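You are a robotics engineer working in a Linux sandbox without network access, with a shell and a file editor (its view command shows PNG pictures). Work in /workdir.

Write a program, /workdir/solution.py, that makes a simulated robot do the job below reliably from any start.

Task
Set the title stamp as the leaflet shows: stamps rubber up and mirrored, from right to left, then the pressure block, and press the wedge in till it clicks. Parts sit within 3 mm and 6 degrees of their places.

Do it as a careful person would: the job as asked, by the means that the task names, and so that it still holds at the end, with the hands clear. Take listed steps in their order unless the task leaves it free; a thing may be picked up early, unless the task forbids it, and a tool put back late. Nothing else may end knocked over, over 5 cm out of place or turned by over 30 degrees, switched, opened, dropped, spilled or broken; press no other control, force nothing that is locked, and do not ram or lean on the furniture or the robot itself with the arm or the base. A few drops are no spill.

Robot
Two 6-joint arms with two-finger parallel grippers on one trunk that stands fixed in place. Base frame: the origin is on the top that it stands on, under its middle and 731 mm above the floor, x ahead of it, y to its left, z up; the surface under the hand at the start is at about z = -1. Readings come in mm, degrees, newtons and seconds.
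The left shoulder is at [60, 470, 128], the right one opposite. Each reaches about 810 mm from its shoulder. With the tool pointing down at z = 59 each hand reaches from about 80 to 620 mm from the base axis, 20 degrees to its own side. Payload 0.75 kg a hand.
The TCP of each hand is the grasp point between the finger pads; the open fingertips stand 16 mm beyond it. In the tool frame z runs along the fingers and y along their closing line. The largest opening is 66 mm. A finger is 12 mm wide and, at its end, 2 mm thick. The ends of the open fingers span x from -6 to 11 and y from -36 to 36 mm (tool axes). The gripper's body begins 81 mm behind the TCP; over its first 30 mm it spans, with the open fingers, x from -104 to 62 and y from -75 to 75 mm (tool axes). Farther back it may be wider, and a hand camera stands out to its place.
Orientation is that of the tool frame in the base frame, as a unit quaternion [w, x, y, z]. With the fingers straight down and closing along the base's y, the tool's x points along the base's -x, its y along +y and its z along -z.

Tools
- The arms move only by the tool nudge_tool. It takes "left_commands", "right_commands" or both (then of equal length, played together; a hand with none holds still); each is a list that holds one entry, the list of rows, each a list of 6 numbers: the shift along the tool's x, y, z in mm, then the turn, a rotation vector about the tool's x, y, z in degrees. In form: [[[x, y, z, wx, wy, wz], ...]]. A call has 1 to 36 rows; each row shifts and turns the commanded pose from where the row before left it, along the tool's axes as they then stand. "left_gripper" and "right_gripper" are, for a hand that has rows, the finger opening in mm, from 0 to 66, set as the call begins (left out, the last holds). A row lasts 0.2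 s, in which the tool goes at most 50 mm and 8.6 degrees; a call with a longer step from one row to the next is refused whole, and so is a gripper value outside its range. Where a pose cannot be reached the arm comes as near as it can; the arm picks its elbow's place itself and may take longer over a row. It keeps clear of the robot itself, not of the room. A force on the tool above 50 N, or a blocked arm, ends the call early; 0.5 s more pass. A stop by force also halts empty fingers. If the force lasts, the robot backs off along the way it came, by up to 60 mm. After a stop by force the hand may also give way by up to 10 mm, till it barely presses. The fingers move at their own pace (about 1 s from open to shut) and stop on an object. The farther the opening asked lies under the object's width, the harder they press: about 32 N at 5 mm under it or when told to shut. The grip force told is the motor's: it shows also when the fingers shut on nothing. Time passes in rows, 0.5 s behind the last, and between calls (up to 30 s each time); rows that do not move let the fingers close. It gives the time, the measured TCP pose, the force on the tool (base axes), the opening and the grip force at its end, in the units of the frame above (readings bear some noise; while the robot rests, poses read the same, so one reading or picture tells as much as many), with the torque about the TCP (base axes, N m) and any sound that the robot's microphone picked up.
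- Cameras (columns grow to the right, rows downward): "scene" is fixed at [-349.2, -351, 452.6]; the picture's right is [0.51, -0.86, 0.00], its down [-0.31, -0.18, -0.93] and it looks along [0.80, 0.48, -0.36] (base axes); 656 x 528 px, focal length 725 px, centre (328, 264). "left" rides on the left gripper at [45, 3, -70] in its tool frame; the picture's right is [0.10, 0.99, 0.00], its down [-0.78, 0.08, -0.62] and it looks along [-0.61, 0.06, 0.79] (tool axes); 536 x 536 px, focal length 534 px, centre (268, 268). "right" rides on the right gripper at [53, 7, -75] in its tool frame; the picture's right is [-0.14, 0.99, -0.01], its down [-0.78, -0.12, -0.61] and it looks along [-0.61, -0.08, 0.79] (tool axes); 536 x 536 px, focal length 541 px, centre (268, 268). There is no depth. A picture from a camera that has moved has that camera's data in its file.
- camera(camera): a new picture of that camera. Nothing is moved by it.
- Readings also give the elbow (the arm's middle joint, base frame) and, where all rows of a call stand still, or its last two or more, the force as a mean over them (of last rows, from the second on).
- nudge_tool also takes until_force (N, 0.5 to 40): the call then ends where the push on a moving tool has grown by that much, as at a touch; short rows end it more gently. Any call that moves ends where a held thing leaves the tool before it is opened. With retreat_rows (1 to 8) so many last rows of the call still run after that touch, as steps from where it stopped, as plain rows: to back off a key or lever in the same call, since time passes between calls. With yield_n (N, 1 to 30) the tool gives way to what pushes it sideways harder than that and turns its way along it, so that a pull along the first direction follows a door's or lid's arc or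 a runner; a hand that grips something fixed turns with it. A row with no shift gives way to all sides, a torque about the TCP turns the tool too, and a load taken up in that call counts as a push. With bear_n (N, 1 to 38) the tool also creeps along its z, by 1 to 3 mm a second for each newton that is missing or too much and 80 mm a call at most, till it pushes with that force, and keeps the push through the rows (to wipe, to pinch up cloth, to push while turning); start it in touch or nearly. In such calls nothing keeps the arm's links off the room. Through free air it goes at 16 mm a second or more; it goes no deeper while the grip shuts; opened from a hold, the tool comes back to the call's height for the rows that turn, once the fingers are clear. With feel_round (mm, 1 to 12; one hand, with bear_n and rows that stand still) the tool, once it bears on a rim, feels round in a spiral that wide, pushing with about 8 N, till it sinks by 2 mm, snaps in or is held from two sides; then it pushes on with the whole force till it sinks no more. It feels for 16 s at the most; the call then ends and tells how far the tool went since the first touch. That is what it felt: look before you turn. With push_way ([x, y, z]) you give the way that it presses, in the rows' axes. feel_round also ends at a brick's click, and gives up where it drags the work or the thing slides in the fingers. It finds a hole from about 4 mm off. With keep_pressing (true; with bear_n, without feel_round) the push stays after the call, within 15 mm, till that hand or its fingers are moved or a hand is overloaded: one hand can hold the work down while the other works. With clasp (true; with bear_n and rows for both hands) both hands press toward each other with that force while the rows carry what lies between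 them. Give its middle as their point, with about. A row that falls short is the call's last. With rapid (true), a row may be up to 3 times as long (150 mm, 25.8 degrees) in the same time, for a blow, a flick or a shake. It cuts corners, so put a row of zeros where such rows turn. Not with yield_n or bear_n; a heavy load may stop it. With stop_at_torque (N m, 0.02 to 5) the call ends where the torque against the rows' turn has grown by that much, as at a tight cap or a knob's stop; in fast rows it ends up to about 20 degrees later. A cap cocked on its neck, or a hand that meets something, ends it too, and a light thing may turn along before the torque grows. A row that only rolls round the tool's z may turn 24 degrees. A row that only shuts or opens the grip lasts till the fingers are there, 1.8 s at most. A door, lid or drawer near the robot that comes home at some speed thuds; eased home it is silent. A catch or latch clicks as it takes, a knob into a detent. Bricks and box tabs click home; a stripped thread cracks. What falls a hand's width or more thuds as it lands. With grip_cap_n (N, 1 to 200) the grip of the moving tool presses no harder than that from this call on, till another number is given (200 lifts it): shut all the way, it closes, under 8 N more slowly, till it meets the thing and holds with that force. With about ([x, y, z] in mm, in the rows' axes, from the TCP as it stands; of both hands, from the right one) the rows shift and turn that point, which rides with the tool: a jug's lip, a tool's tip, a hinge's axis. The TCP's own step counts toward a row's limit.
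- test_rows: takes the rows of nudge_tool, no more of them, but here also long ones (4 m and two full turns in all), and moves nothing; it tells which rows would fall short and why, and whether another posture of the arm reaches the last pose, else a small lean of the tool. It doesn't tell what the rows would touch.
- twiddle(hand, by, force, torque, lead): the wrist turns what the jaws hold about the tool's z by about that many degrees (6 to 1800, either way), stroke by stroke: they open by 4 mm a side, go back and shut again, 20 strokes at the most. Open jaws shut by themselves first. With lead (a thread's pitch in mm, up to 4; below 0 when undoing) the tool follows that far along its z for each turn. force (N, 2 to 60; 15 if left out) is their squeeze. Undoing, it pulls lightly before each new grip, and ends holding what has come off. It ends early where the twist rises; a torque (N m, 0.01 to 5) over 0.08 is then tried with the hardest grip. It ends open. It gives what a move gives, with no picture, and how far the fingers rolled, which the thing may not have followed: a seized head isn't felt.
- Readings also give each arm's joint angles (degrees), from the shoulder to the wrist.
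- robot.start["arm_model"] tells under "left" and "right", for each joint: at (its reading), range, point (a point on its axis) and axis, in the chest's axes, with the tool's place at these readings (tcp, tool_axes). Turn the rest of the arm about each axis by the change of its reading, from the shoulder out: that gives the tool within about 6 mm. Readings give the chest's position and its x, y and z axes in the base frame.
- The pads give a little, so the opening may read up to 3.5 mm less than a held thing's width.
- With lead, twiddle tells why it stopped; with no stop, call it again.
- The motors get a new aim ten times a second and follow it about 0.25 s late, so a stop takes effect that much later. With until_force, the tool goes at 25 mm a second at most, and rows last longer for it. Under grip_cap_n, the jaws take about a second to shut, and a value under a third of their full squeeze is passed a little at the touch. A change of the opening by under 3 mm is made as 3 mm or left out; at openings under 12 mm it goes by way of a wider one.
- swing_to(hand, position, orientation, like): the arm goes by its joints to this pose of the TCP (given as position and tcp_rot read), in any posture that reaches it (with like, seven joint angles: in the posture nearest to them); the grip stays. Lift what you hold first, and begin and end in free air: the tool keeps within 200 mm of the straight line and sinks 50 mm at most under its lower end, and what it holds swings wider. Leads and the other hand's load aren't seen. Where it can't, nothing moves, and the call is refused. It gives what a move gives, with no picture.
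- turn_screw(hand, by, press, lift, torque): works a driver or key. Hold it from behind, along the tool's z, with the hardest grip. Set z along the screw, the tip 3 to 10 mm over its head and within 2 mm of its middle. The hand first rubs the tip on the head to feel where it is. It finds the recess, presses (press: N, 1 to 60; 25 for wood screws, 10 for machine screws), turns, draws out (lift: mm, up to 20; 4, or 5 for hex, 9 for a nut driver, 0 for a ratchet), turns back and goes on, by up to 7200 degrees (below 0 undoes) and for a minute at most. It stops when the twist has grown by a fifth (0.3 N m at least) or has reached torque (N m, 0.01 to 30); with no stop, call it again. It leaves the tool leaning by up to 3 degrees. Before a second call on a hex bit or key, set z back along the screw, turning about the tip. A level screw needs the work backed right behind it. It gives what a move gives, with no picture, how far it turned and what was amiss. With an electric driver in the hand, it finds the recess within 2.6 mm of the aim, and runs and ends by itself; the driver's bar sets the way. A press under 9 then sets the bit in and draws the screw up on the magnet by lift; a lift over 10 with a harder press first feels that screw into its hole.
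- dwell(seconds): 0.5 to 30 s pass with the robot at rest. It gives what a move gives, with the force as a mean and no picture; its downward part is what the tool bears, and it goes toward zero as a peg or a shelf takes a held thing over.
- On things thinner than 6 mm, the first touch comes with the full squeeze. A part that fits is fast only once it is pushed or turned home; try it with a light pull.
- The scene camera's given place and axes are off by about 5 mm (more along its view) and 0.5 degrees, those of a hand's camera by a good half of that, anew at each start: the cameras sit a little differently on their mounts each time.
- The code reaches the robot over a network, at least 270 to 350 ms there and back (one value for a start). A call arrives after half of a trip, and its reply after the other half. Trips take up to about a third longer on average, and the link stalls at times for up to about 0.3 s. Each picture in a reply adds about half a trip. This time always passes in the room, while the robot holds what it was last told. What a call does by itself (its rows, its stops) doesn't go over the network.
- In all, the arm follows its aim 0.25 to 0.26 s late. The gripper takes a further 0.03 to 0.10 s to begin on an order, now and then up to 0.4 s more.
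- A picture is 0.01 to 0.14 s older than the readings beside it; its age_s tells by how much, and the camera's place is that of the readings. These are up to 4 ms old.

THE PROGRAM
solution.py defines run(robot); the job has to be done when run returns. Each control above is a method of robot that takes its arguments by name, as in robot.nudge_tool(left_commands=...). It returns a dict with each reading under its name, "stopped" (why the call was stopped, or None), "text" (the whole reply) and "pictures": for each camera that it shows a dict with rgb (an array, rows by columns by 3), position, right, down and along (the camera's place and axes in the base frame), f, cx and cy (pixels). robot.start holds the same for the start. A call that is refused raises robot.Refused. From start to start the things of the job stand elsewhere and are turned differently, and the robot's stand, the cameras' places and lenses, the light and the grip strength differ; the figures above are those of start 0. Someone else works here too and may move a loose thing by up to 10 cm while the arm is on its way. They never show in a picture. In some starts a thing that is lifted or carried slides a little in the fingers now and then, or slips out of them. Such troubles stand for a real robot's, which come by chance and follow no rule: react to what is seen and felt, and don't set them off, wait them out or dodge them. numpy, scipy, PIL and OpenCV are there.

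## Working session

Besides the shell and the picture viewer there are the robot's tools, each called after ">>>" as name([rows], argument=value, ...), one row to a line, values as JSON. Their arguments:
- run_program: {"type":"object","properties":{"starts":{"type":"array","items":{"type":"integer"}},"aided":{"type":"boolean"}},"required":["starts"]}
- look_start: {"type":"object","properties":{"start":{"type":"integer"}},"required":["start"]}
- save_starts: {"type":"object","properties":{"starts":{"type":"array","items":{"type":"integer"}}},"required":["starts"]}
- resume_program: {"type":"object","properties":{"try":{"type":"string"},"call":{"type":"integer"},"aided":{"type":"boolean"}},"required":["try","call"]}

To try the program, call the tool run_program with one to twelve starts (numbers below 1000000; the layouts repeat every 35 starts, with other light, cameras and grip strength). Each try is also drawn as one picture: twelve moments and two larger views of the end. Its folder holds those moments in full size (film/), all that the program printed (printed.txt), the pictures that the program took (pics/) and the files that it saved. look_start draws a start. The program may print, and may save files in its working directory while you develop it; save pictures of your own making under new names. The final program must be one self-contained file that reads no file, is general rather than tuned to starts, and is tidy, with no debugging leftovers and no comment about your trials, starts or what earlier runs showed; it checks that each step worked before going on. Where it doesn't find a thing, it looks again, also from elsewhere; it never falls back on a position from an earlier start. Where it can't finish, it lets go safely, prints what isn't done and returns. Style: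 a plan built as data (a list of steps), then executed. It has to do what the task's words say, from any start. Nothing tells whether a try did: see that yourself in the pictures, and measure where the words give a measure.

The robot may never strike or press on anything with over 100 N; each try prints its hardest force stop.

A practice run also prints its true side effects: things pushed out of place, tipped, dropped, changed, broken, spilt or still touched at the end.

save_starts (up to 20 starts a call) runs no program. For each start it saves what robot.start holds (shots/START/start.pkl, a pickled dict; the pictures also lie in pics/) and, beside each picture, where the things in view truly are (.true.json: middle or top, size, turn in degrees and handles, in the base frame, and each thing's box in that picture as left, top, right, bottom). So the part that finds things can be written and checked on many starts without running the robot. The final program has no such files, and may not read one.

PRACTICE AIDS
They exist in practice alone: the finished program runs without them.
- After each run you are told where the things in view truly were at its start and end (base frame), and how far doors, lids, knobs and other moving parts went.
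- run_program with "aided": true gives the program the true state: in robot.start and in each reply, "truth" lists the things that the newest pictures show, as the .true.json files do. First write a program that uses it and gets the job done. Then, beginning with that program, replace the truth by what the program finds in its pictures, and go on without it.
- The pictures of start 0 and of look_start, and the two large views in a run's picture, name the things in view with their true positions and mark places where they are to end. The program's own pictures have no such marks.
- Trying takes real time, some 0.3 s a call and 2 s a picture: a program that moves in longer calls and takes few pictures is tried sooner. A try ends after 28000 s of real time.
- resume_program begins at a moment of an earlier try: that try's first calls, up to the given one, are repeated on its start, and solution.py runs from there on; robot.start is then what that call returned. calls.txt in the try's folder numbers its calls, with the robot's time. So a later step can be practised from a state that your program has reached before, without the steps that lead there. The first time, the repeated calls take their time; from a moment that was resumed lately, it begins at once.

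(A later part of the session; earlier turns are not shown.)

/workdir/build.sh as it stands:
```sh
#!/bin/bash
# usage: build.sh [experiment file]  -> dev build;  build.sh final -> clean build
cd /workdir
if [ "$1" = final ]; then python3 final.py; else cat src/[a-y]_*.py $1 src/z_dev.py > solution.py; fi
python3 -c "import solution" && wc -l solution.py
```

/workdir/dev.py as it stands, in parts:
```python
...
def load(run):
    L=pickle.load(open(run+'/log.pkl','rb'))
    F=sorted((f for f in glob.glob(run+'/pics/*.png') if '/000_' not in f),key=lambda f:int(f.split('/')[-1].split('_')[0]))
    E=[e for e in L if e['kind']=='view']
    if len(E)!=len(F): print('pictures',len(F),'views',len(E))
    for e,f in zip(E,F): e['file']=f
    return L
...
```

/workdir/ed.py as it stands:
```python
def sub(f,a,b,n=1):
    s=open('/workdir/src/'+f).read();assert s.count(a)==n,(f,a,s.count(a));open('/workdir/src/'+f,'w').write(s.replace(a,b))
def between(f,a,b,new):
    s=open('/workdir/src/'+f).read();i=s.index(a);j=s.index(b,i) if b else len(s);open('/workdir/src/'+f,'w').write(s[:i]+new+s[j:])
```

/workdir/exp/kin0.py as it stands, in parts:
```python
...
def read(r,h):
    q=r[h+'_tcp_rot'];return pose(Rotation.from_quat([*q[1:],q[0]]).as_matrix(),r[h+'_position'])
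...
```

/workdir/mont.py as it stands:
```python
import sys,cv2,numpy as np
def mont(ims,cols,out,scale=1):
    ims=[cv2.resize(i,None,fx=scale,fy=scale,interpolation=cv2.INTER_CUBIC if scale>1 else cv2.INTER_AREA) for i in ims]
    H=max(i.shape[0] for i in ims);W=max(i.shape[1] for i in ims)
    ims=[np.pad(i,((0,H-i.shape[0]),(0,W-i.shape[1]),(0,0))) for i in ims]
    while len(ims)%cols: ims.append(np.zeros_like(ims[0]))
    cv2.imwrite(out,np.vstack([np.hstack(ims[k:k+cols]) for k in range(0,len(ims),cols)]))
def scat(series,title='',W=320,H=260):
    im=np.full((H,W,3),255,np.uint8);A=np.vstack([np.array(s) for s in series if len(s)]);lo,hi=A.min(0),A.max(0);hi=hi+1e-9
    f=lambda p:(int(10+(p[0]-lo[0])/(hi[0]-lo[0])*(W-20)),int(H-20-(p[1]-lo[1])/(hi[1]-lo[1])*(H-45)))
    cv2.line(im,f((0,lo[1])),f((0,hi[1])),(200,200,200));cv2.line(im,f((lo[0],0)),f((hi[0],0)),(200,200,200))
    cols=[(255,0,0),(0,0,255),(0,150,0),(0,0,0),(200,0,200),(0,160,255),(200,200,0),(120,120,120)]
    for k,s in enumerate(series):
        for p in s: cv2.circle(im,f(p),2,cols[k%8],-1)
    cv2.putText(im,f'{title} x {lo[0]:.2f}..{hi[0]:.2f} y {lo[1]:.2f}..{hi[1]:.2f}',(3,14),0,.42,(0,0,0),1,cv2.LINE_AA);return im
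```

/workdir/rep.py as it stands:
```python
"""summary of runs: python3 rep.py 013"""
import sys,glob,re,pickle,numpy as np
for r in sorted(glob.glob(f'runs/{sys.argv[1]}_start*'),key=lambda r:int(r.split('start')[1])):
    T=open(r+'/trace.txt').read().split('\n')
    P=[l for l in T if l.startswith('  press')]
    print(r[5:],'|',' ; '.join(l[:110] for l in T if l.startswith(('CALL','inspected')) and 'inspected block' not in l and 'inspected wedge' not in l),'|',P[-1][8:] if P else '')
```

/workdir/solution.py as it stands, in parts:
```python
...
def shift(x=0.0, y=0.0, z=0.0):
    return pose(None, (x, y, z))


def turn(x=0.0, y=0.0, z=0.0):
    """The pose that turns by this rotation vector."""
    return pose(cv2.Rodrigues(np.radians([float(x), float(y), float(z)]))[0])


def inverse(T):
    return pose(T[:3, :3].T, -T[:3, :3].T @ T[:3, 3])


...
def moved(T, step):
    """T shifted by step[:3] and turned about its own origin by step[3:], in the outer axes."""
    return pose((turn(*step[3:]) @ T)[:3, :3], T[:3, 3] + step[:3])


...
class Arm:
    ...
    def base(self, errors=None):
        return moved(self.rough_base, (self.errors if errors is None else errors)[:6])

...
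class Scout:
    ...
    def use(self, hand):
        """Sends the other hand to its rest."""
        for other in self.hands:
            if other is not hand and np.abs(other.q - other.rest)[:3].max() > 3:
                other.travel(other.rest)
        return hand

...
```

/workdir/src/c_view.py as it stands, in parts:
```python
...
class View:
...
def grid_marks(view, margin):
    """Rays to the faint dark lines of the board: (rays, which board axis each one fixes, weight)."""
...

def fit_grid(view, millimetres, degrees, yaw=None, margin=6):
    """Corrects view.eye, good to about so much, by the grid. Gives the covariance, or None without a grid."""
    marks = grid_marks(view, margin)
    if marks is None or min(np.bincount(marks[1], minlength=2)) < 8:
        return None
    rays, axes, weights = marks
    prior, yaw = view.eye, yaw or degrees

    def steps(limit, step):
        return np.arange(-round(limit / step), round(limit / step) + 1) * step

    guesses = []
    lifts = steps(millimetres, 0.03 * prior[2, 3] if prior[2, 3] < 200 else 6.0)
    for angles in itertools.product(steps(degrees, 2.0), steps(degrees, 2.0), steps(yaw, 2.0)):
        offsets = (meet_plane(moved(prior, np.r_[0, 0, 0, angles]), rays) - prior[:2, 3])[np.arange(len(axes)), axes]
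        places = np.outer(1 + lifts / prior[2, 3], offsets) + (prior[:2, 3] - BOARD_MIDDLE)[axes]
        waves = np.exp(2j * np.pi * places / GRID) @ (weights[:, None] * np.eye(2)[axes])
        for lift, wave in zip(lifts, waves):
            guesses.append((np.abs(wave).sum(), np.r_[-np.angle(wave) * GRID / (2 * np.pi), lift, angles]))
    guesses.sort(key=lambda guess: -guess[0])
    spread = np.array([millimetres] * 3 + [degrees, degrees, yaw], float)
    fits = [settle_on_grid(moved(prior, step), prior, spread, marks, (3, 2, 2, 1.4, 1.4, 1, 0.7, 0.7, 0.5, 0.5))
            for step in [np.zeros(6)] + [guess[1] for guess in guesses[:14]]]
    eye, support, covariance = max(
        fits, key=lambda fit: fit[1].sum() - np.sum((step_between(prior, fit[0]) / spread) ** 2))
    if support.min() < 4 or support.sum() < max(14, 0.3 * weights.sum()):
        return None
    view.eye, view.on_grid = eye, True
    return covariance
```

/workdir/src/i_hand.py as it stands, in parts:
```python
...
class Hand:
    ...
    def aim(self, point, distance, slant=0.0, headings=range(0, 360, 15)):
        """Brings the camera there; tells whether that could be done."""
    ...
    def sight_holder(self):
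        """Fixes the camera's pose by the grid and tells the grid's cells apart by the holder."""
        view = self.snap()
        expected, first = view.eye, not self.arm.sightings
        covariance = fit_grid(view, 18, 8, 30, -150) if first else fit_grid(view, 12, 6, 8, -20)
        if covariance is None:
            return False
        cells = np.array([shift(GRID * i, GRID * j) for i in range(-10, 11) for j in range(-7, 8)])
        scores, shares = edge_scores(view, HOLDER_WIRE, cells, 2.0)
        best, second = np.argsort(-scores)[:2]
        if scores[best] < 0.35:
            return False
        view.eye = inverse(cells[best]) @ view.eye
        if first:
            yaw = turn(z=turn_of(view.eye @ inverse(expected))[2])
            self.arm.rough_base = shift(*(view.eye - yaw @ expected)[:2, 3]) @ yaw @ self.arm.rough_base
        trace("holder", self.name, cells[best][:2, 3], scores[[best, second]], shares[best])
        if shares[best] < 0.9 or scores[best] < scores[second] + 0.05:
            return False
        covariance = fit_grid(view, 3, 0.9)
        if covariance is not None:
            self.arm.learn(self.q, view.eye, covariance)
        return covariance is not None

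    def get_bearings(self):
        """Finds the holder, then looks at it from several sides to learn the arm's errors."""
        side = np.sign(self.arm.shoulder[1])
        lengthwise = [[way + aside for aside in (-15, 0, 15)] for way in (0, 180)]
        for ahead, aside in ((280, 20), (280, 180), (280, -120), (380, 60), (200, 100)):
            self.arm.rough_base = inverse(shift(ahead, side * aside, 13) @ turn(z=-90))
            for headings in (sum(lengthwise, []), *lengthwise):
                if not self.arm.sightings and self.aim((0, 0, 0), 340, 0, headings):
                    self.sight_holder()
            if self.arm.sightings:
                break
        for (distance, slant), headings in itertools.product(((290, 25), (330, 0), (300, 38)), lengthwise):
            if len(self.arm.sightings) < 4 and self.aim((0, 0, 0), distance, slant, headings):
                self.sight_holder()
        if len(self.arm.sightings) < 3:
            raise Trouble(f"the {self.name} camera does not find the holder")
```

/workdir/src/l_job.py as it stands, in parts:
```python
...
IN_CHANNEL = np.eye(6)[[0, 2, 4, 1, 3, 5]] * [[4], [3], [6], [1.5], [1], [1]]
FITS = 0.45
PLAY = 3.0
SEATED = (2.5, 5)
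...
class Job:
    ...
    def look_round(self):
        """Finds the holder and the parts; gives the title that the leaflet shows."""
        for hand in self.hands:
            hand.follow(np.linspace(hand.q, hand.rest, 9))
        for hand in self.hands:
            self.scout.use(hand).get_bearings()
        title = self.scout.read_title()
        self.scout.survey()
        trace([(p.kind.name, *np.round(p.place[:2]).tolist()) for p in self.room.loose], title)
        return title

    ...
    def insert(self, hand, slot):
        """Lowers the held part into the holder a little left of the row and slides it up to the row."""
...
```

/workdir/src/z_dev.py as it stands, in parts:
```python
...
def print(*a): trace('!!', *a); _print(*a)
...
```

```bash
cd /workdir && cat ed.py && cat > t25.py <<'E'
from dev import *
L=load('runs/018_start21')
for e in L:
    if e['kind']=='nudge_tool' and 135<=e['n']<=152:
        r=e['r'];rows=np.array(e['kw']['right_commands'][0]);print(e['n'],len(rows),rows.sum(0),r['right_position'],r['right_contact_force'],r['right_joint angles'])
E
python3 t25.py
```

```text
def sub(f,a,b,n=1):
    s=open('/workdir/src/'+f).read();assert s.count(a)==n,(f,a,s.count(a));open('/workdir/src/'+f,'w').write(s.replace(a,b))
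def between(f,a,b,new):
    s=open('/workdir/src/'+f).read();i=s.index(a);j=s.index(b,i) if b else len(s);open('/workdir/src/'+f,'w').write(s[:i]+new+s[j:])
135 3 [ 0.  0.  0.  0. -0. -0.] [314.5, -210.6, 49.7] [-0.2, 0.6, 3.8] [44.0, 8.9, 0.0, 114.7, 3.5, 54.0, 147.2]
136 7 [  7.65  -0.31 -50.75  -0.41   1.52  -0.43] [312.8, -210.9, 89.6] [-0.4, -0.8, -3.9] [44.0, 4.8, 0.0, 111.6, 3.4, 61.1, 147.6]
138 12 [251.62 -61.7   10.87   1.29  -1.12  -2.34] [318.3, 49.4, 100.8] [-5.6, -9.8, -2.2] [62.7, 52.2, 0.0, 31.1, 2.6, 94.2, 165.5]
140 5 [ 0.94 -0.5  -9.32  0.    1.86 -0.1 ] [318.2, 49.7, 96.8] [6.7, 12.8, 0.9] [62.7, 51.2, 0.0, 33.8, 2.6, 92.0, 165.6]
141 5 [-0.55 -0.47  0.96  0.19 -0.1  -0.11] [317.2, 50.1, 100.0] [4.0, 7.3, 0.9] [62.7, 51.1, 0.0, 33.3, 2.9, 92.5, 165.6]
142 5 [ 1.9   0.13 -5.94 -0.3   0.53  0.31] [318.0, 51.7, 108.0] [4.9, 7.3, 1.2] [62.7, 51.0, 0.0, 32.1, 2.9, 93.0, 165.6]
144 6 [-3.22 -0.01 15.94  0.51 -1.43 -0.27] [316.9, 49.8, 95.2] [3.4, 6.0, 1.9] [62.7, 51.0, 0.0, 34.4, 2.9, 91.6, 165.1]
145 6 [-0.7   0.36  7.62 -0.19  0.88  0.19] [316.5, 49.3, 77.9] [5.1, 9.1, 0.2] [62.7, 50.6, 0.0, 38.4, 2.9, 88.2, 165.1]
147 5 [ 0.59  1.33 14.36  0.24 -1.07  0.1 ] [318.0, 51.7, 80.0] [-0.9, -2.7, 1.7] [62.7, 50.7, 0.0, 38.0, 3.0, 87.8, 165.1]
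148 5 [-2.15 -0.28  3.    0.21 -0.67  0.19] [316.7, 50.0, 74.6] [-4.3, -10.0, -1.7] [62.7, 51.3, 0.0, 37.8, 3.1, 88.5, 165.3]
149 5 [  1.82   1.17 -14.84  -0.81   1.55  -0.31] [317.7, 50.0, 74.4] [6.8, 12.8, 0.8] [62.7, 51.3, 0.0, 37.8, 2.8, 88.3, 165.3]
150 7 [-1.5  -0.63 19.01  0.46 -0.25  0.2 ] [316.9, 49.9, 59.9] [5.9, 11.0, 2.0] [62.7, 50.9, 0.0, 41.3, 3.1, 85.0, 165.1]
151 5 [-7.19  0.88 -3.41 -0.46  0.26  0.06] [315.4, 44.4, 60.3] [6.1, 14.1, 0.2] [62.5, 48.6, 0.0, 45.6, 3.1, 82.7, 165.0]
152 3 [0. 0. 0. 0. 0. 0.] [315.7, 44.0, 60.1] [6.0, 10.8, 0.3] [62.5, 48.5, 0.0, 45.8, 2.9, 82.6, 165.0]
```

```bash
cd /workdir && cat > e1.py <<'E'
from ed import *
sub('c_view.py','''def fit_grid(view, millimetres, degrees, yaw=None, margin=6):''','''def align_with_grid(view, degrees, margin):
    """Turns view.eye about the vertical, by so much at most, to where the grid's lines show best."""
    eyes = [moved(view.eye, np.r_[0, 0, 0, 0, 0, yaw]) for yaw in range(-degrees, degrees + 1, 4)]
    strengths = []
    for eye in eyes:
        view.eye = eye
        marks = grid_marks(view, margin)
        strengths.append(marks[2].sum() if marks else 0)
    view.eye = eyes[np.argmax(strengths)]


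def fit_grid(view, millimetres, degrees, margin=6):''')
sub('c_view.py','''    prior, yaw = view.eye, yaw or degrees
''','''    prior = view.eye
''')
sub('c_view.py','itertools.product(steps(degrees, 2.0), steps(degrees, 2.0), steps(yaw, 2.0))','itertools.product(steps(degrees, 2.0), repeat=3)')
sub('c_view.py','np.array([millimetres] * 3 + [degrees, degrees, yaw], float)','np.repeat([float(millimetres), degrees], 3)')
sub('i_hand.py','''        covariance = fit_grid(view, 18, 8, 30, -150) if first else fit_grid(view, 12, 6, 8, -20)
''','''        yaw, millimetres, degrees, margin = (36, 18, 8, -150) if first else (8, 12, 6, -20)
        align_with_grid(view, yaw, margin)
        covariance = fit_grid(view, millimetres, degrees, margin)
''')
between('i_hand.py','    def get_bearings','        for (distance, slant), headings','''    def get_bearings(self, guesses):
        """Finds the holder from these guesses at the base's pose, then learns the arm's errors from several sides."""
        lengthwise = [[way + aside for aside in (-15, 0, 15)] for way in (0, 180)]
        for guess in guesses:
            self.arm.rough_base = guess
            for headings in (sum(lengthwise, []), *lengthwise):
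                if not self.arm.sightings and self.aim((0, 0, 0), 340, 0, headings):
                    self.sight_holder()
            if self.arm.sightings:
                break
''')
sub('l_job.py','''        for hand in self.hands:
            self.scout.use(hand).get_bearings()
''','''        guesses = [inverse(shift(*place, 13) @ turn(z=-90)) for place in FIRST_LOOKS]
        for hand in self.hands:
            self.scout.use(hand).get_bearings(guesses)
            guesses.insert(0, hand.arm.base())
''')
sub('l_job.py','''FITS = 0.45
''','''# Where the cameras are aimed in turn, in the base frame, till one of them shows the holder.
FIRST_LOOKS = [(280, 20), (280, 180), (280, -120), (380, 0), (200, 60)]
FITS = 0.45
''')
E
python3 e1.py && cat > final.py <<'E'
"""builds the clean solution.py"""
import glob,re,ast
s=''.join(open(f).read() for f in sorted(glob.glob('src/[a-y]_*.py')))
s=open('src/doc.txt').read()+s
s=''.join(l for l in s.splitlines(True) if not re.match(r'\s*trace\(',l))
s=re.sub(r'\n+(# -{20,})',r'\n\n\n\1',s)
s=re.sub(r'\n{4,}','\n\n\n',s)
ast.parse(s);assert 'trace' not in s
open('solution.py','w').write(s)
for i,l in enumerate(s.split('\n')):
    if len(l)>120: print('long',i+1,len(l))
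E
cat > src/doc.txt <<'E'
"""Sets a title stamp: the stamps as the leaflet shows them, then the pressure block, then the wedge till it clicks.

The hand cameras fix their own poses on the setting board's grid, which also tells how each arm differs from its
readings. Parts are found and measured by fitting their edges to the pictures. The leaflet gives the plan, a list of
steps, and each step is checked by sight or by sound before the next one begins.
"""
E
./build.sh final; cp solution.py view/final0.py; ./build.sh
```

```text
long 717 121
long 899 122
long 1250 122
long 1273 127
long 1274 135
long 1602 122
long 1617 129
1647 solution.py
1702 solution.py
```

>>> run_program(starts=[17,23,24,25,26,27,28,29,30,31], aided=true)

```text
start 17: the program ran to its end; ended at 944 s after 419 calls; force stops 0; side effects: none; picture: runs/019_start17/film.png
truly, at the start (base frame, mm): letter stamp middle [241.0, 192.0, 25.0], turned 68.0 degrees; letter stamp middle [294.0, -312.0, 25.0], turned 166.0 degrees; letter stamp middle [121.0, 145.0, 25.0], turned 2.0 degrees; letter stamp middle [375.0, -357.0, 25.0], turned 63.0 degrees; letter stamp middle [189.0, 328.0, 25.0], turned -82.0 degrees; heart stamp middle [216.0, -205.0, 25.0], turned -148.0 degrees; letter stamp middle [275.0, 172.0, 25.0], turned -166.0 degrees; letter stamp middle [310.0, -370.0, 25.0], turned 44.0 degrees; star stamp middle [338.0, 56.0, 25.0], turned -156.0 degrees; letter stamp middle [327.0, -171.0, 25.0], turned 7.0 degrees; pressure block middle [351.0, -54.0, 23.0], turned -37.0 degrees; locking wedge middle [417.0, -105.0, 15.0], turned -61.0 degrees; spare peg middle [341.0, -264.0, 25.0], turned -91.0 degrees; stamp holder middle [246.0, -39.0, 21.0], turned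 -78.0 degrees; setting board middle [276.0, -33.0, 6.0], turned -78.0 degrees; title stamp leaflet middle [539.0, 25.0, 125.0], turned -78.0 degrees
truly, at the end (base frame, mm): letter stamp middle [234.0, 19.0, 35.0], turned -78.0 degrees; letter stamp middle [265.0, -122.0, 35.0], turned -78.0 degrees; letter stamp middle [260.0, -105.0, 35.0], turned 102.0 degrees; letter stamp middle [256.0, -87.0, 35.0], turned -78.0 degrees; letter stamp middle [253.0, -69.0, 35.0], turned 102.0 degrees; heart stamp middle [249.0, -52.0, 35.0], turned -78.0 degrees; letter stamp middle [246.0, -34.0, 35.0], turned -78.0 degrees; letter stamp middle [242.0, -17.0, 35.0], turned -78.0 degrees; star stamp middle [238.0, 1.0, 35.0], turned -78.0 degrees; letter stamp middle [268.0, -140.0, 35.0], turned -78.0 degrees; letter stamp middle [231.0, 36.0, 35.0], turned -78.0 degrees; pressure block middle [227.0, 52.0, 33.0], turned -78.0 degrees; locking wedge middle [224.0, 65.0, 37.0], turned -78.0 degrees; spare peg middle [341.0, -264.0, 25.0], turned -91.0 degrees; spare peg middle [158.0, 249.0, 25.0], turned -86.0 degrees; pink baby t-shirt middle [393.0, -566.0, 15.0], its own corners (two of the hem, then the upper outer ends) [[446.0, -582.0, -6.0], [393.0, -625.0, -6.0], [353.0, -604.0, -7.0], [456.0, -484.0, -7.0]], the middle of its top edge [367.0, -579.0, 22.0], 28% lying open
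The title is set and the wedge has clicked.
cpu 63 calls 419

start 23: the program ran to its end; ended at 873 s after 406 calls; force stops 0; side effects: none; picture: runs/019_start23/film.png
truly, at the start (base frame, mm): letter stamp middle [343.0, 239.0, 26.0], turned -10.0 degrees; letter stamp middle [207.0, -266.0, 26.0], turned -36.0 degrees; letter stamp middle [186.0, 131.0, 26.0], turned 152.0 degrees; letter stamp middle [339.0, -283.0, 26.0], turned 82.0 degrees; letter stamp middle [355.0, 278.0, 26.0], turned 176.0 degrees; heart stamp middle [213.0, -112.0, 26.0], turned -45.0 degrees; letter stamp middle [346.0, 118.0, 26.0], turned 13.0 degrees; letter stamp middle [202.0, -345.0, 26.0], turned -119.0 degrees; star stamp middle [419.0, 102.0, 26.0], turned -143.0 degrees; letter stamp middle [329.0, -175.0, 26.0], turned 179.0 degrees; letter stamp middle [271.0, 226.0, 26.0], turned -5.0 degrees; pressure block middle [461.0, 15.0, 25.0], turned -164.0 degrees; locking wedge middle [428.0, -41.0, 17.0], turned -60.0 degrees; spare peg middle [352.0, -240.0, 26.0], turned -101.0 degrees; stamp holder middle [300.0, -1.0, 23.0], turned -88.0 degrees; setting board middle [330.0, 0.0, 7.0], turned -88.0 degrees
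truly, at the end (base frame, mm): letter stamp middle [299.0, 58.0, 36.0], turned -88.0 degrees; letter stamp middle [303.0, -86.0, 36.0], turned 92.0 degrees; letter stamp middle [303.0, -68.0, 36.0], turned -88.0 degrees; letter stamp middle [302.0, -50.0, 36.0], turned -88.0 degrees; letter stamp middle [302.0, -32.0, 36.0], turned 92.0 degrees; heart stamp middle [301.0, -14.0, 36.0], turned -88.0 degrees; letter stamp middle [301.0, 4.0, 36.0], turned 92.0 degrees; letter stamp middle [300.0, 22.0, 36.0], turned -88.0 degrees; star stamp middle [299.0, 40.0, 36.0], turned -88.0 degrees; letter stamp middle [303.0, -104.0, 36.0], turned -88.0 degrees; letter stamp middle [298.0, 76.0, 36.0], turned -88.0 degrees; pressure block middle [298.0, 92.0, 35.0], turned 92.0 degrees; locking wedge middle [297.0, 105.0, 38.0], turned 92.0 degrees; spare peg middle [266.0, 298.0, 26.0], turned -96.0 degrees; spare peg middle [352.0, -240.0, 26.0], turned -101.0 degrees; pink baby t-shirt middle [348.0, -546.0, 16.0], its own corners (two of the hem, then the upper outer ends) [[396.0, -572.0, -5.0], [337.0, -604.0, -5.0], [301.0, -576.0, -5.0], [424.0, -477.0, -5.0]], the middle of its top edge [319.0, -554.0, 24.0], 28% lying open
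The title is set and the wedge has clicked.
cpu 63 calls 406

start 24: the program ran to its end; ended at 973 s after 443 calls; force stops 0; side effects: none; picture: runs/019_start24/film.png
truly, at the start (base frame, mm): letter stamp middle [303.0, 208.0, 30.0], turned -43.0 degrees; letter stamp middle [225.0, -294.0, 30.0], turned -60.0 degrees; letter stamp middle [255.0, 193.0, 30.0], turned 36.0 degrees; letter stamp middle [346.0, -385.0, 30.0], turned 67.0 degrees; letter stamp middle [319.0, 305.0, 30.0], turned 96.0 degrees; heart stamp middle [305.0, -161.0, 30.0], turned -180.0 degrees; letter stamp middle [329.0, 115.0, 30.0], turned -111.0 degrees; letter stamp middle [251.0, -379.0, 30.0], turned 45.0 degrees; star stamp middle [390.0, 65.0, 30.0], turned 129.0 degrees; letter stamp middle [373.0, -169.0, 30.0], turned 106.0 degrees; letter stamp middle [206.0, 233.0, 30.0], turned 97.0 degrees; pressure block middle [388.0, 20.0, 28.0], turned 116.0 degrees; locking wedge middle [398.0, -62.0, 20.0], turned -117.0 degrees; spare peg middle [358.0, -252.0, 30.0], turned -98.0 degrees; stamp holder middle [291.0, -17.0, 26.0], turned -85.0 degrees; setting board middle [321.0, -15.0, 11.0], turned -85.0 degrees
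truly, at the end (base frame, mm): letter stamp middle [285.0, 41.0, 40.0], turned -84.0 degrees; letter stamp middle [298.0, -102.0, 40.0], turned -85.0 degrees; letter stamp middle [297.0, -84.0, 40.0], turned -85.0 degrees; letter stamp middle [295.0, -66.0, 40.0], turned -85.0 degrees; letter stamp middle [294.0, -48.0, 40.0], turned -85.0 degrees; heart stamp middle [292.0, -30.0, 40.0], turned -85.0 degrees; letter stamp middle [290.0, -12.0, 40.0], turned -84.0 degrees; letter stamp middle [288.0, 6.0, 40.0], turned -84.0 degrees; star stamp middle [287.0, 23.0, 40.0], turned -84.0 degrees; letter stamp middle [301.0, -120.0, 40.0], turned -85.0 degrees; letter stamp middle [283.0, 59.0, 40.0], turned -84.0 degrees; pressure block middle [282.0, 75.0, 38.0], turned 96.0 degrees; locking wedge middle [281.0, 88.0, 41.0], turned 96.0 degrees; spare peg middle [238.0, 279.0, 30.0], turned -93.0 degrees; spare peg middle [358.0, -252.0, 30.0], turned -98.0 degrees; pink baby t-shirt middle [373.0, -558.0, 19.0], its own corners (two of the hem, then the upper outer ends) [[423.0, -581.0, -1.0], [366.0, -616.0, -1.0], [328.0, -591.0, -2.0], [445.0, -484.0, -2.0]], the middle of its top edge [345.0, -568.0, 27.0], 28% lying open
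H: it is no longer where it was
The title is set and the wedge has clicked.
cpu 70 calls 443

start 25: the program ran to its end; ended at 901 s after 412 calls; force stops 0; side effects: none; picture: runs/019_start25/film.png
truly, at the start (base frame, mm): letter stamp middle [407.0, 201.0, 29.0], turned -139.0 degrees; letter stamp middle [186.0, -259.0, 29.0], turned -53.0 degrees; letter stamp middle [233.0, 216.0, 29.0], turned -50.0 degrees; letter stamp middle [328.0, -313.0, 29.0], turned -39.0 degrees; letter stamp middle [388.0, 305.0, 29.0], turned -162.0 degrees; heart stamp middle [224.0, -211.0, 29.0], turned 96.0 degrees; letter stamp middle [376.0, 176.0, 29.0], turned 70.0 degrees; letter stamp middle [184.0, -301.0, 29.0], turned 117.0 degrees; star stamp middle [419.0, 81.0, 29.0], turned -123.0 degrees; letter stamp middle [327.0, -197.0, 29.0], turned 127.0 degrees; letter stamp middle [275.0, 271.0, 29.0], turned 63.0 degrees; pressure block middle [406.0, 4.0, 27.0], turned -174.0 degrees; locking wedge middle [427.0, -104.0, 19.0], turned 150.0 degrees; spare peg middle [327.0, -248.0, 29.0], turned -110.0 degrees; stamp holder middle [313.0, -4.0, 25.0], turned -97.0 degrees; setting board middle [343.0, -8.0, 9.0], turned -97.0 degrees
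truly, at the end (base frame, mm): letter stamp middle [321.0, 55.0, 39.0], turned -97.0 degrees; letter stamp middle [302.0, -88.0, 39.0], turned -97.0 degrees; letter stamp middle [305.0, -70.0, 39.0], turned 83.0 degrees; letter stamp middle [307.0, -52.0, 39.0], turned -97.0 degrees; letter stamp middle [310.0, -34.0, 39.0], turned -97.0 degrees; heart stamp middle [311.0, -16.0, 39.0], turned -97.0 degrees; letter stamp middle [314.0, 1.0, 39.0], turned -97.0 degrees; letter stamp middle [316.0, 19.0, 39.0], turned -97.0 degrees; star stamp middle [319.0, 37.0, 39.0], turned -97.0 degrees; letter stamp middle [300.0, -106.0, 39.0], turned -97.0 degrees; letter stamp middle [323.0, 73.0, 39.0], turned -97.0 degrees; pressure block middle [325.0, 89.0, 37.0], turned 82.0 degrees; locking wedge middle [327.0, 101.0, 40.0], turned 83.0 degrees; spare peg middle [327.0, 297.0, 29.0], turned -105.0 degrees; spare peg middle [327.0, -248.0, 29.0], turned -110.0 degrees; pink baby t-shirt middle [274.0, -549.0, 18.0], its own corners (two of the hem, then the upper outer ends) [[318.0, -582.0, -2.0], [254.0, -605.0, -2.0], [223.0, -572.0, -3.0], [361.0, -493.0, -3.0]], the middle of its top edge [245.0, -553.0, 26.0], 28% lying open
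The title is set and the wedge has clicked.
cpu 63 calls 412

start 26: the program ran to its end; ended at 890 s after 410 calls; force stops 0; side effects: none; picture: runs/019_start26/film.png
truly, at the start (base frame, mm): letter stamp middle [350.0, 236.0, 26.0], turned 111.0 degrees; letter stamp middle [311.0, -295.0, 26.0], turned -128.0 degrees; letter stamp middle [181.0, 115.0, 26.0], turned 149.0 degrees; letter stamp middle [427.0, -363.0, 26.0], turned -176.0 degrees; letter stamp middle [298.0, 294.0, 26.0], turned -172.0 degrees; heart stamp middle [285.0, -172.0, 26.0], turned -124.0 degrees; letter stamp middle [356.0, 151.0, 26.0], turned 118.0 degrees; letter stamp middle [259.0, -322.0, 26.0], turned 103.0 degrees; star stamp middle [414.0, 107.0, 26.0], turned -165.0 degrees; letter stamp middle [400.0, -205.0, 26.0], turned -38.0 degrees; letter stamp middle [209.0, 244.0, 26.0], turned -114.0 degrees; pressure block middle [428.0, 32.0, 24.0], turned -26.0 degrees; locking wedge middle [428.0, -127.0, 16.0], turned -175.0 degrees; spare peg middle [392.0, -239.0, 26.0], turned -94.0 degrees; stamp holder middle [312.0, -8.0, 22.0], turned -81.0 degrees; setting board middle [342.0, -4.0, 7.0], turned -81.0 degrees
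truly, at the end (base frame, mm): letter stamp middle [304.0, 50.0, 36.0], turned -82.0 degrees; letter stamp middle [324.0, -93.0, 36.0], turned -82.0 degrees; letter stamp middle [322.0, -75.0, 36.0], turned 98.0 degrees; letter stamp middle [319.0, -57.0, 36.0], turned -82.0 degrees; letter stamp middle [317.0, -39.0, 36.0], turned -82.0 degrees; heart stamp middle [314.0, -21.0, 36.0], turned -82.0 degrees; letter stamp middle [312.0, -4.0, 36.0], turned 98.0 degrees; letter stamp middle [309.0, 14.0, 36.0], turned -82.0 degrees; star stamp middle [307.0, 32.0, 36.0], turned -82.0 degrees; letter stamp middle [327.0, -110.0, 36.0], turned -82.0 degrees; letter stamp middle [301.0, 68.0, 36.0], turned -82.0 degrees; pressure block middle [299.0, 83.0, 34.0], turned -82.0 degrees; locking wedge middle [297.0, 96.0, 37.0], turned 98.0 degrees; spare peg middle [243.0, 285.0, 26.0], turned -89.0 degrees; spare peg middle [392.0, -239.0, 26.0], turned -94.0 degrees; pink baby t-shirt middle [424.0, -544.0, 16.0], its own corners (two of the hem, then the upper outer ends) [[475.0, -563.0, -5.0], [420.0, -602.0, -5.0], [382.0, -579.0, -6.0], [492.0, -466.0, -6.0]], the middle of its top edge [397.0, -555.0, 23.0], 28% lying open
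H: it is no longer where it was
The title is set and the wedge has clicked.
cpu 68 calls 410

start 27: the program ran to its end; ended at 1816 s after 680 calls; force stops 0; side effects: none; picture: runs/019_start27/film.png
truly, at the start (base frame, mm): letter stamp middle [416.0, 298.0, 25.0], turned -42.0 degrees; letter stamp middle [256.0, -205.0, 25.0], turned -138.0 degrees; letter stamp middle [265.0, 204.0, 25.0], turned -37.0 degrees; letter stamp middle [312.0, -255.0, 25.0], turned -120.0 degrees; letter stamp middle [381.0, 369.0, 25.0], turned 150.0 degrees; heart stamp middle [232.0, -105.0, 25.0], turned -95.0 degrees; letter stamp middle [374.0, 142.0, 25.0], turned 3.0 degrees; letter stamp middle [167.0, -287.0, 25.0], turned 160.0 degrees; star stamp middle [471.0, 39.0, 25.0], turned -66.0 degrees; letter stamp middle [324.0, -114.0, 25.0], turned 147.0 degrees; letter stamp middle [291.0, 296.0, 25.0], turned 46.0 degrees; pressure block middle [444.0, -27.0, 24.0], turned -161.0 degrees; locking wedge middle [403.0, -52.0, 16.0], turned -160.0 degrees; stamp holder middle [311.0, 35.0, 22.0], turned -99.0 degrees; spare peg middle [319.0, -209.0, 25.0], turned -112.0 degrees; setting board middle [340.0, 31.0, 6.0], turned -99.0 degrees
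truly, at the end (base frame, mm): letter stamp middle [320.0, 93.0, 35.0], turned -98.0 degrees; letter stamp middle [298.0, -49.0, 35.0], turned -99.0 degrees; letter stamp middle [301.0, -31.0, 35.0], turned 82.0 degrees; letter stamp middle [304.0, -13.0, 35.0], turned -98.0 degrees; letter stamp middle [307.0, 4.0, 35.0], turned -98.0 degrees; heart stamp middle [309.0, 22.0, 35.0], turned -98.0 degrees; letter stamp middle [312.0, 40.0, 35.0], turned -98.0 degrees; letter stamp middle [314.0, 58.0, 35.0], turned -98.0 degrees; star stamp middle [317.0, 76.0, 35.0], turned -98.0 degrees; letter stamp middle [295.0, -67.0, 35.0], turned -99.0 degrees; letter stamp middle [322.0, 111.0, 35.0], turned -98.0 degrees; pressure block middle [325.0, 127.0, 34.0], turned 82.0 degrees; locking wedge middle [206.0, -54.0, 16.0], turned -144.0 degrees; spare peg middle [331.0, 336.0, 25.0], turned -107.0 degrees; pink baby t-shirt middle [260.0, -509.0, 15.0], its own corners (two of the hem, then the upper outer ends) [[303.0, -543.0, -6.0], [239.0, -564.0, -6.0], [208.0, -531.0, -6.0], [348.0, -455.0, -6.0]], the middle of its top edge [230.0, -512.0, 23.0], 28% lying open; spare peg middle [319.0, -209.0, 25.0], turned -112.0 degrees
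wedge: it is no longer where it was
wedge: it is no longer where it was
wedge: it is no longer where it was
wedge: it is no longer where it was
wedge: it is no longer where it was
wedge: it is no longer where it was
wedge: it is no longer where it was
wedge: it is no longer where it was
wedge: it is no longer where it was
wedge: it is no longer where it was
wedge: it is no longer where it was
wedge: it is no longer where it was
wedge: it is no longer where it was
wedge: it is no longer where it was
wedge: it is no longer where it was
wedge: it is no longer where it was
wedge: it is no longer where it was
wedge: it is no longer where it was
wedge: it is no longer where it was
wedge: it is no longer where it was
wedge: it is no longer where it was
wedge: it is no longer where it was
wedge: it is no longer where it was
The title stamp is not finished: cannot set the wedge: it cannot be brought into its slot. Not done: set the wedge, press the wedge, check the row.
cpu 205 calls 680

start 28: the program ran to its end; ended at 890 s after 403 calls; force stops 0; side effects: none; picture: runs/019_start28/film.png
truly, at the start (base frame, mm): letter stamp middle [376.0, 270.0, 27.0], turned -154.0 degrees; letter stamp middle [223.0, -205.0, 27.0], turned -34.0 degrees; letter stamp middle [277.0, 208.0, 27.0], turned 52.0 degrees; letter stamp middle [325.0, -263.0, 27.0], turned 36.0 degrees; letter stamp middle [389.0, 346.0, 27.0], turned 14.0 degrees; heart stamp middle [241.0, -83.0, 27.0], turned 47.0 degrees; letter stamp middle [375.0, 158.0, 27.0], turned 142.0 degrees; letter stamp middle [226.0, -245.0, 27.0], turned -163.0 degrees; star stamp middle [412.0, 99.0, 27.0], turned -26.0 degrees; letter stamp middle [300.0, -121.0, 27.0], turned -74.0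 degrees; letter stamp middle [278.0, 298.0, 27.0], turned -177.0 degrees; pressure block middle [424.0, 46.0, 26.0], turned -41.0 degrees; locking wedge middle [460.0, -4.0, 18.0], turned 96.0 degrees; spare peg middle [322.0, -201.0, 27.0], turned -110.0 degrees; stamp holder middle [305.0, 43.0, 24.0], turned -97.0 degrees; setting board middle [334.0, 39.0, 8.0], turned -97.0 degrees
truly, at the end (base frame, mm): letter stamp middle [312.0, 101.0, 37.0], turned -97.0 degrees; letter stamp middle [295.0, -42.0, 37.0], turned -97.0 degrees; letter stamp middle [297.0, -24.0, 37.0], turned -97.0 degrees; letter stamp middle [299.0, -6.0, 37.0], turned -97.0 degrees; letter stamp middle [301.0, 12.0, 37.0], turned -97.0 degrees; heart stamp middle [303.0, 30.0, 37.0], turned -97.0 degrees; letter stamp middle [306.0, 48.0, 37.0], turned 83.0 degrees; letter stamp middle [308.0, 66.0, 37.0], turned -97.0 degrees; star stamp middle [310.0, 83.0, 37.0], turned -97.0 degrees; letter stamp middle [293.0, -59.0, 37.0], turned -97.0 degrees; letter stamp middle [314.0, 119.0, 37.0], turned -97.0 degrees; pressure block middle [316.0, 135.0, 36.0], turned -97.0 degrees; locking wedge middle [318.0, 148.0, 39.0], turned 84.0 degrees; spare peg middle [314.0, 344.0, 27.0], turned -105.0 degrees; pink baby t-shirt middle [273.0, -503.0, 17.0], its own corners (two of the hem, then the upper outer ends) [[317.0, -535.0, -4.0], [254.0, -559.0, -4.0], [223.0, -526.0, -4.0], [359.0, -446.0, -4.0]], the middle of its top edge [244.0, -507.0, 25.0], 28% lying open; spare peg middle [322.0, -201.0, 27.0], turned -110.0 degrees
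The title is set and the wedge has clicked.
cpu 66 calls 403

start 29: the program ran to its end; ended at 890 s after 405 calls; force stops 0; side effects: none; picture: runs/019_start29/film.png
truly, at the start (base frame, mm): letter stamp middle [340.0, 234.0, 23.0], turned -161.0 degrees; letter stamp middle [334.0, -256.0, 23.0], turned -128.0 degrees; letter stamp middle [165.0, 158.0, 23.0], turned 140.0 degrees; letter stamp middle [390.0, -296.0, 23.0], turned -21.0 degrees; letter stamp middle [301.0, 352.0, 23.0], turned 8.0 degrees; heart stamp middle [250.0, -141.0, 23.0], turned 44.0 degrees; letter stamp middle [351.0, 135.0, 23.0], turned -75.0 degrees; letter stamp middle [318.0, -341.0, 23.0], turned -168.0 degrees; star stamp middle [425.0, 91.0, 23.0], turned 66.0 degrees; letter stamp middle [376.0, -178.0, 23.0], turned 12.0 degrees; letter stamp middle [202.0, 227.0, 23.0], turned -112.0 degrees; pressure block middle [452.0, 66.0, 21.0], turned 45.0 degrees; locking wedge middle [474.0, -62.0, 13.0], turned 98.0 degrees; spare peg middle [393.0, -240.0, 23.0], turned -94.0 degrees; stamp holder middle [312.0, -9.0, 19.0], turned -81.0 degrees; setting board middle [342.0, -5.0, 4.0], turned -81.0 degrees
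truly, at the end (base frame, mm): letter stamp middle [304.0, 49.0, 33.0], turned -81.0 degrees; letter stamp middle [325.0, -93.0, 33.0], turned -81.0 degrees; letter stamp middle [323.0, -75.0, 33.0], turned 99.0 degrees; letter stamp middle [320.0, -57.0, 33.0], turned -81.0 degrees; letter stamp middle [317.0, -40.0, 33.0], turned -81.0 degrees; heart stamp middle [314.0, -22.0, 33.0], turned -81.0 degrees; letter stamp middle [312.0, -4.0, 33.0], turned -81.0 degrees; letter stamp middle [309.0, 14.0, 33.0], turned -81.0 degrees; star stamp middle [307.0, 32.0, 33.0], turned -81.0 degrees; letter stamp middle [328.0, -111.0, 33.0], turned -81.0 degrees; letter stamp middle [301.0, 67.0, 33.0], turned -81.0 degrees; pressure block middle [298.0, 83.0, 31.0], turned 99.0 degrees; locking wedge middle [297.0, 96.0, 34.0], turned 98.0 degrees; spare peg middle [393.0, -240.0, 23.0], turned -94.0 degrees; pink baby t-shirt middle [425.0, -544.0, 12.0], its own corners (two of the hem, then the upper outer ends) [[476.0, -564.0, -8.0], [421.0, -603.0, -8.0], [383.0, -580.0, -9.0], [493.0, -466.0, -9.0]], the middle of its top edge [398.0, -556.0, 20.0], 28% lying open; stamp holder middle [313.0, -9.0, 19.0], turned -81.0 degrees
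N: it is no longer where it was
The title is set and the wedge has clicked.
cpu 64 calls 405

start 30: the program ran to its end; ended at 864 s after 396 calls; force stops 0; side effects: none; picture: runs/019_start30/film.png
truly, at the start (base frame, mm): letter stamp middle [364.0, 246.0, 29.0], turned -123.0 degrees; letter stamp middle [265.0, -257.0, 29.0], turned 148.0 degrees; letter stamp middle [206.0, 99.0, 29.0], turned 174.0 degrees; letter stamp middle [352.0, -286.0, 29.0], turned -124.0 degrees; heart stamp middle [216.0, -204.0, 29.0], turned -63.0 degrees; letter stamp middle [356.0, 116.0, 29.0], turned -73.0 degrees; letter stamp middle [210.0, -293.0, 29.0], turned -16.0 degrees; star stamp middle [425.0, 51.0, 29.0], turned -164.0 degrees; letter stamp middle [371.0, -100.0, 29.0], turned 124.0 degrees; letter stamp middle [234.0, 257.0, 29.0], turned -78.0 degrees; pressure block middle [462.0, -6.0, 28.0], turned -47.0 degrees; locking wedge middle [427.0, -58.0, 20.0], turned -98.0 degrees; spare peg middle [342.0, -238.0, 29.0], turned -105.0 degrees; stamp holder middle [304.0, 4.0, 26.0], turned -92.0 degrees; setting board middle [334.0, 3.0, 10.0], turned -92.0 degrees; spare peg middle [289.0, 304.0, 29.0], turned -100.0 degrees
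truly, at the end (base frame, mm): letter stamp middle [307.0, 62.0, 39.0], turned -92.0 degrees; letter stamp middle [302.0, -82.0, 39.0], turned -92.0 degrees; letter stamp middle [303.0, -64.0, 39.0], turned -92.0 degrees; letter stamp middle [303.0, -46.0, 39.0], turned -92.0 degrees; letter stamp middle [304.0, -28.0, 39.0], turned -92.0 degrees; heart stamp middle [304.0, -10.0, 39.0], turned -92.0 degrees; letter stamp middle [305.0, 8.0, 39.0], turned -92.0 degrees; letter stamp middle [306.0, 26.0, 39.0], turned -92.0 degrees; star stamp middle [306.0, 44.0, 39.0], turned -92.0 degrees; letter stamp middle [301.0, -100.0, 39.0], turned -92.0 degrees; letter stamp middle [308.0, 80.0, 39.0], turned -92.0 degrees; pressure block middle [308.0, 96.0, 38.0], turned -92.0 degrees; locking wedge middle [308.0, 109.0, 41.0], turned 88.0 degrees; spare peg middle [289.0, 304.0, 29.0], turned -100.0 degrees; pink baby t-shirt middle [319.0, -543.0, 19.0], its own corners (two of the hem, then the upper outer ends) [[365.0, -572.0, -2.0], [304.0, -600.0, -2.0], [270.0, -571.0, -2.0], [400.0, -479.0, -2.0]], the middle of its top edge [290.0, -550.0, 27.0], 28% lying open; spare peg middle [342.0, -238.0, 29.0], turned -105.0 degrees
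The title is set and the wedge has clicked.
cpu 75 calls 396

start 31: the program ran to its end; ended at 923 s after 424 calls; force stops 0; side effects: none; picture: runs/019_start31/film.png
truly, at the start (base frame, mm): letter stamp middle [363.0, 163.0, 32.0], turned -70.0 degrees; letter stamp middle [337.0, -332.0, 32.0], turned -5.0 degrees; letter stamp middle [260.0, 41.0, 32.0], turned -152.0 degrees; letter stamp middle [440.0, -460.0, 32.0], turned -6.0 degrees; letter stamp middle [338.0, 207.0, 32.0], turned 156.0 degrees; heart stamp middle [293.0, -275.0, 32.0], turned -41.0 degrees; letter stamp middle [376.0, 13.0, 32.0], turned -83.0 degrees; letter stamp middle [298.0, -387.0, 32.0], turned 64.0 degrees; star stamp middle [483.0, -8.0, 32.0], turned 40.0 degrees; letter stamp middle [353.0, -268.0, 32.0], turned 54.0 degrees; letter stamp middle [290.0, 158.0, 32.0], turned -151.0 degrees; pressure block middle [485.0, -142.0, 30.0], turned 173.0 degrees; locking wedge middle [445.0, -184.0, 22.0], turned -105.0 degrees; spare peg middle [405.0, -314.0, 32.0], turned -97.0 degrees; stamp holder middle [334.0, -80.0, 28.0], turned -84.0 degrees; setting board middle [363.0, -77.0, 13.0], turned -84.0 degrees
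truly, at the end (base frame, mm): letter stamp middle [328.0, -22.0, 42.0], turned -84.0 degrees; letter stamp middle [343.0, -165.0, 42.0], turned 96.0 degrees; letter stamp middle [341.0, -147.0, 42.0], turned 96.0 degrees; letter stamp middle [339.0, -129.0, 42.0], turned -84.0 degrees; letter stamp middle [337.0, -111.0, 42.0], turned 96.0 degrees; heart stamp middle [335.0, -93.0, 42.0], turned -84.0 degrees; letter stamp middle [333.0, -76.0, 42.0], turned 96.0 degrees; letter stamp middle [331.0, -58.0, 42.0], turned -84.0 degrees; star stamp middle [329.0, -40.0, 42.0], turned -84.0 degrees; letter stamp middle [345.0, -183.0, 42.0], turned -84.0 degrees; letter stamp middle [326.0, -4.0, 42.0], turned -84.0 degrees; pressure block middle [324.0, 12.0, 40.0], turned -84.0 degrees; locking wedge middle [322.0, 25.0, 43.0], turned 98.0 degrees; spare peg middle [405.0, -314.0, 32.0], turned -97.0 degrees; spare peg middle [275.0, 215.0, 32.0], turned -92.0 degrees; pink baby t-shirt middle [426.0, -619.0, 21.0], its own corners (two of the hem, then the upper outer ends) [[476.0, -641.0, 1.0], [420.0, -678.0, 1.0], [382.0, -654.0, 0.0], [497.0, -544.0, 0.0]], the middle of its top edge [398.0, -630.0, 29.0], 28% lying open
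The title is set and the wedge has clicked.
cpu 67 calls 424
```

```bash
cd /workdir; python3 rep.py 019 | cut -c1-200; grep -n "wedge" runs/019_start27/trace.txt | cut -c1-190 | head -24; cat rf.py
```

```text
019_start17 | CALL 405 ['heard: snap'] | 2.00 [-0.36  0.4  -1.96] [-1.0, 3.0, 3.2]
019_start23 | CALL 393 ['heard: snap'] | 4.00 [-1.35 -0.66 -1.59] [-0.7, 0.1, 5.6]
019_start24 | CALL 429 ['heard: snap'] | 26.00 [-1.27  0.23 -2.12] [-2.2, 6.2, 28.4]
019_start25 | CALL 398 ['heard: snap'] | 16.00 [-0.05 -0.23 -2.38] [0.0, -0.2, 20.7]
019_start26 | CALL 396 ['heard: snap'] | 8.00 [-0.39 -0.92 -1.41] [-1.0, 0.0, 17.4]
019_start27 |  | 
019_start28 | CALL 390 ['heard: snap'] | 2.00 [ 0.59 -0.41 -1.73] [1.8, -2.1, 5.7]
019_start29 | CALL 391 ['heard: snap'] | 6.00 [ 0.05  0.03 -1.79] [-1.8, 1.0, 7.9]
019_start30 | CALL 382 ['heard: snap'] | 6.00 [ 0.21 -0.6  -1.54] [1.2, -3.3, 12.2]
019_start31 | CALL 410 ['heard: snap'] | 6.00 [ 0.56 -1.19 -1.64] [-2.9, 3.6, 8.1]
10:noted wedge [ 72.58 104.85   5.  ] 0.53
12:[('heart', 150.0, -56.0), ('F', 340.0, -94.0), ('O', 246.0, -18.0), ('T', 287.0, 45.0), ('A', 240.0, 45.0), ('M', 146.0, 35.0), ('N', -160.0, -70.0), ('Y', -300.0, -25.0), ('E', -254.0, -
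164:inspected wedge [ 72.61 104.91   5.  ] [-0.49  0.87  0.  ] 0.65
165:wedge [ 72.61 104.91   5.  ] right [105. -90.   5.] [-0.  0. -1.] [-0.  0. -1.] [ 0.87 -0.5  -0.  ]
166:    refit [355] wedge [ 0.16  0.21  0.    0.    0.   -0.04] 0.92 of 0.92 0.92 0.91 seen 0.76 paint 0.72 glyph -
167:    refit [357] wedge [-0.07 -0.04  0.    0.    0.   -0.17] 0.87 of 0.87 0.85 0.85 seen 0.92 paint 0.93 glyph -
168:    refit [361] wedge [ 0.11 -0.08  0.01 -0.02 -0.23 -0.  ] 0.87 of 0.87 0.89 0.76 seen 0.69 paint 0.95 glyph -
169:    refit [363] wedge [ 0.04 -0.11  0.13 -0.02  0.43 -0.04] 0.89 of 0.89 0.90 0.79 seen 0.70 paint 0.92 glyph -
170:wedge [104.31 -90.26   5.  ] left [-105.5    0.    26. ] [ 0.61 -0.35 -0.71] [ 0.71 -0.   -0.71] [ 0.71 -0.    0.71]
171:    refit [370] wedge [-0.51  0.18  0.   -0.   -0.    0.09] 0.97 of 0.88 0.97 0.91 seen 0.07 paint 0.50 glyph -
172:!! wedge: it is no longer where it was
173:noted wedge [104.41 -90.38   5.  ] 0.51
174:inspected wedge [104.24 -90.13   5.  ] [-0.87  0.5   0.  ] 0.55
175:wedge [104.24 -90.13   5.  ] left [-105.5    0.    26. ] [ 0.61 -0.35 -0.71] [ 0.71 -0.   -0.71] [ 0.71 -0.    0.71]
176:    refit [384] wedge [-0.54  0.03  0.    0.    0.   -0.04] 0.98 of 0.90 0.98 0.30 seen 0.05 paint 0.50 glyph -
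177:!! wedge: it is no longer where it was
178:noted wedge [104.43 -90.36   5.  ] 0.51
179:inspected wedge [104.23 -90.12   5.  ] [-0.87  0.5   0.  ] 0.55
180:wedge [104.23 -90.12   5.  ] left [-105.5    0.    26. ] [ 0.61 -0.35 -0.71] [ 0.71 -0.   -0.71] [ 0.71 -0.    0.71]
181:    refit [398] wedge [-0.05  0.02  0.   -0.   -0.    0.01] 0.82 of 0.82 0.18 0.18 seen 0.03 paint 0.50 glyph -
182:!! wedge: it is no longer where it was
183:noted wedge [104.41 -90.31   5.  ] 0.50
184:inspected wedge [104.25 -90.12   5.  ] [-0.87  0.5   0.  ] 0.56
185:wedge [104.25 -90.12   5.  ] left [-105.5    0.    26. ] [ 0.61 -0.35 -0.71] [ 0.71 -0.   -0.71] [ 0.71 -0.    0.71]
"""python3 rf.py RUN n n n : draws prior and result of the refits at these views"""
import sys
from dev import *
def refits(run):
    L=load(run);V={e['n']:e for e in L if e['kind']=='view'}
    for e in L:
        if e['kind']=='refit':
            def views(e=e):
                vs=[log_view(run,V[n]) for n in e['views']]
                for v,eye in zip(vs,e['eyes']): v.eye=eye
                return vs
            yield e,views
if __name__=='__main__':
    run='runs/'+sys.argv[1];ims=[]
    for e,views in refits(run):
        if str(e['views'][-1]) in sys.argv[2:]:
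            k=KINDS[e['name']];hid=e['boxes'] and hidden_by(e['boxes'])
            for v in views(): ims+=[draw(v,k.wire if e['named'] else k.body_wire,T,330,55,c=e['prior'][:3,3],hidden=hid,text=f'{v.n} {t}') for T,t in((e['prior'],'prior'),(e['pose'],'%.2f'%e['score']))]
    mont(ims,min(6,len(ims)),'view/a.png',1)
```

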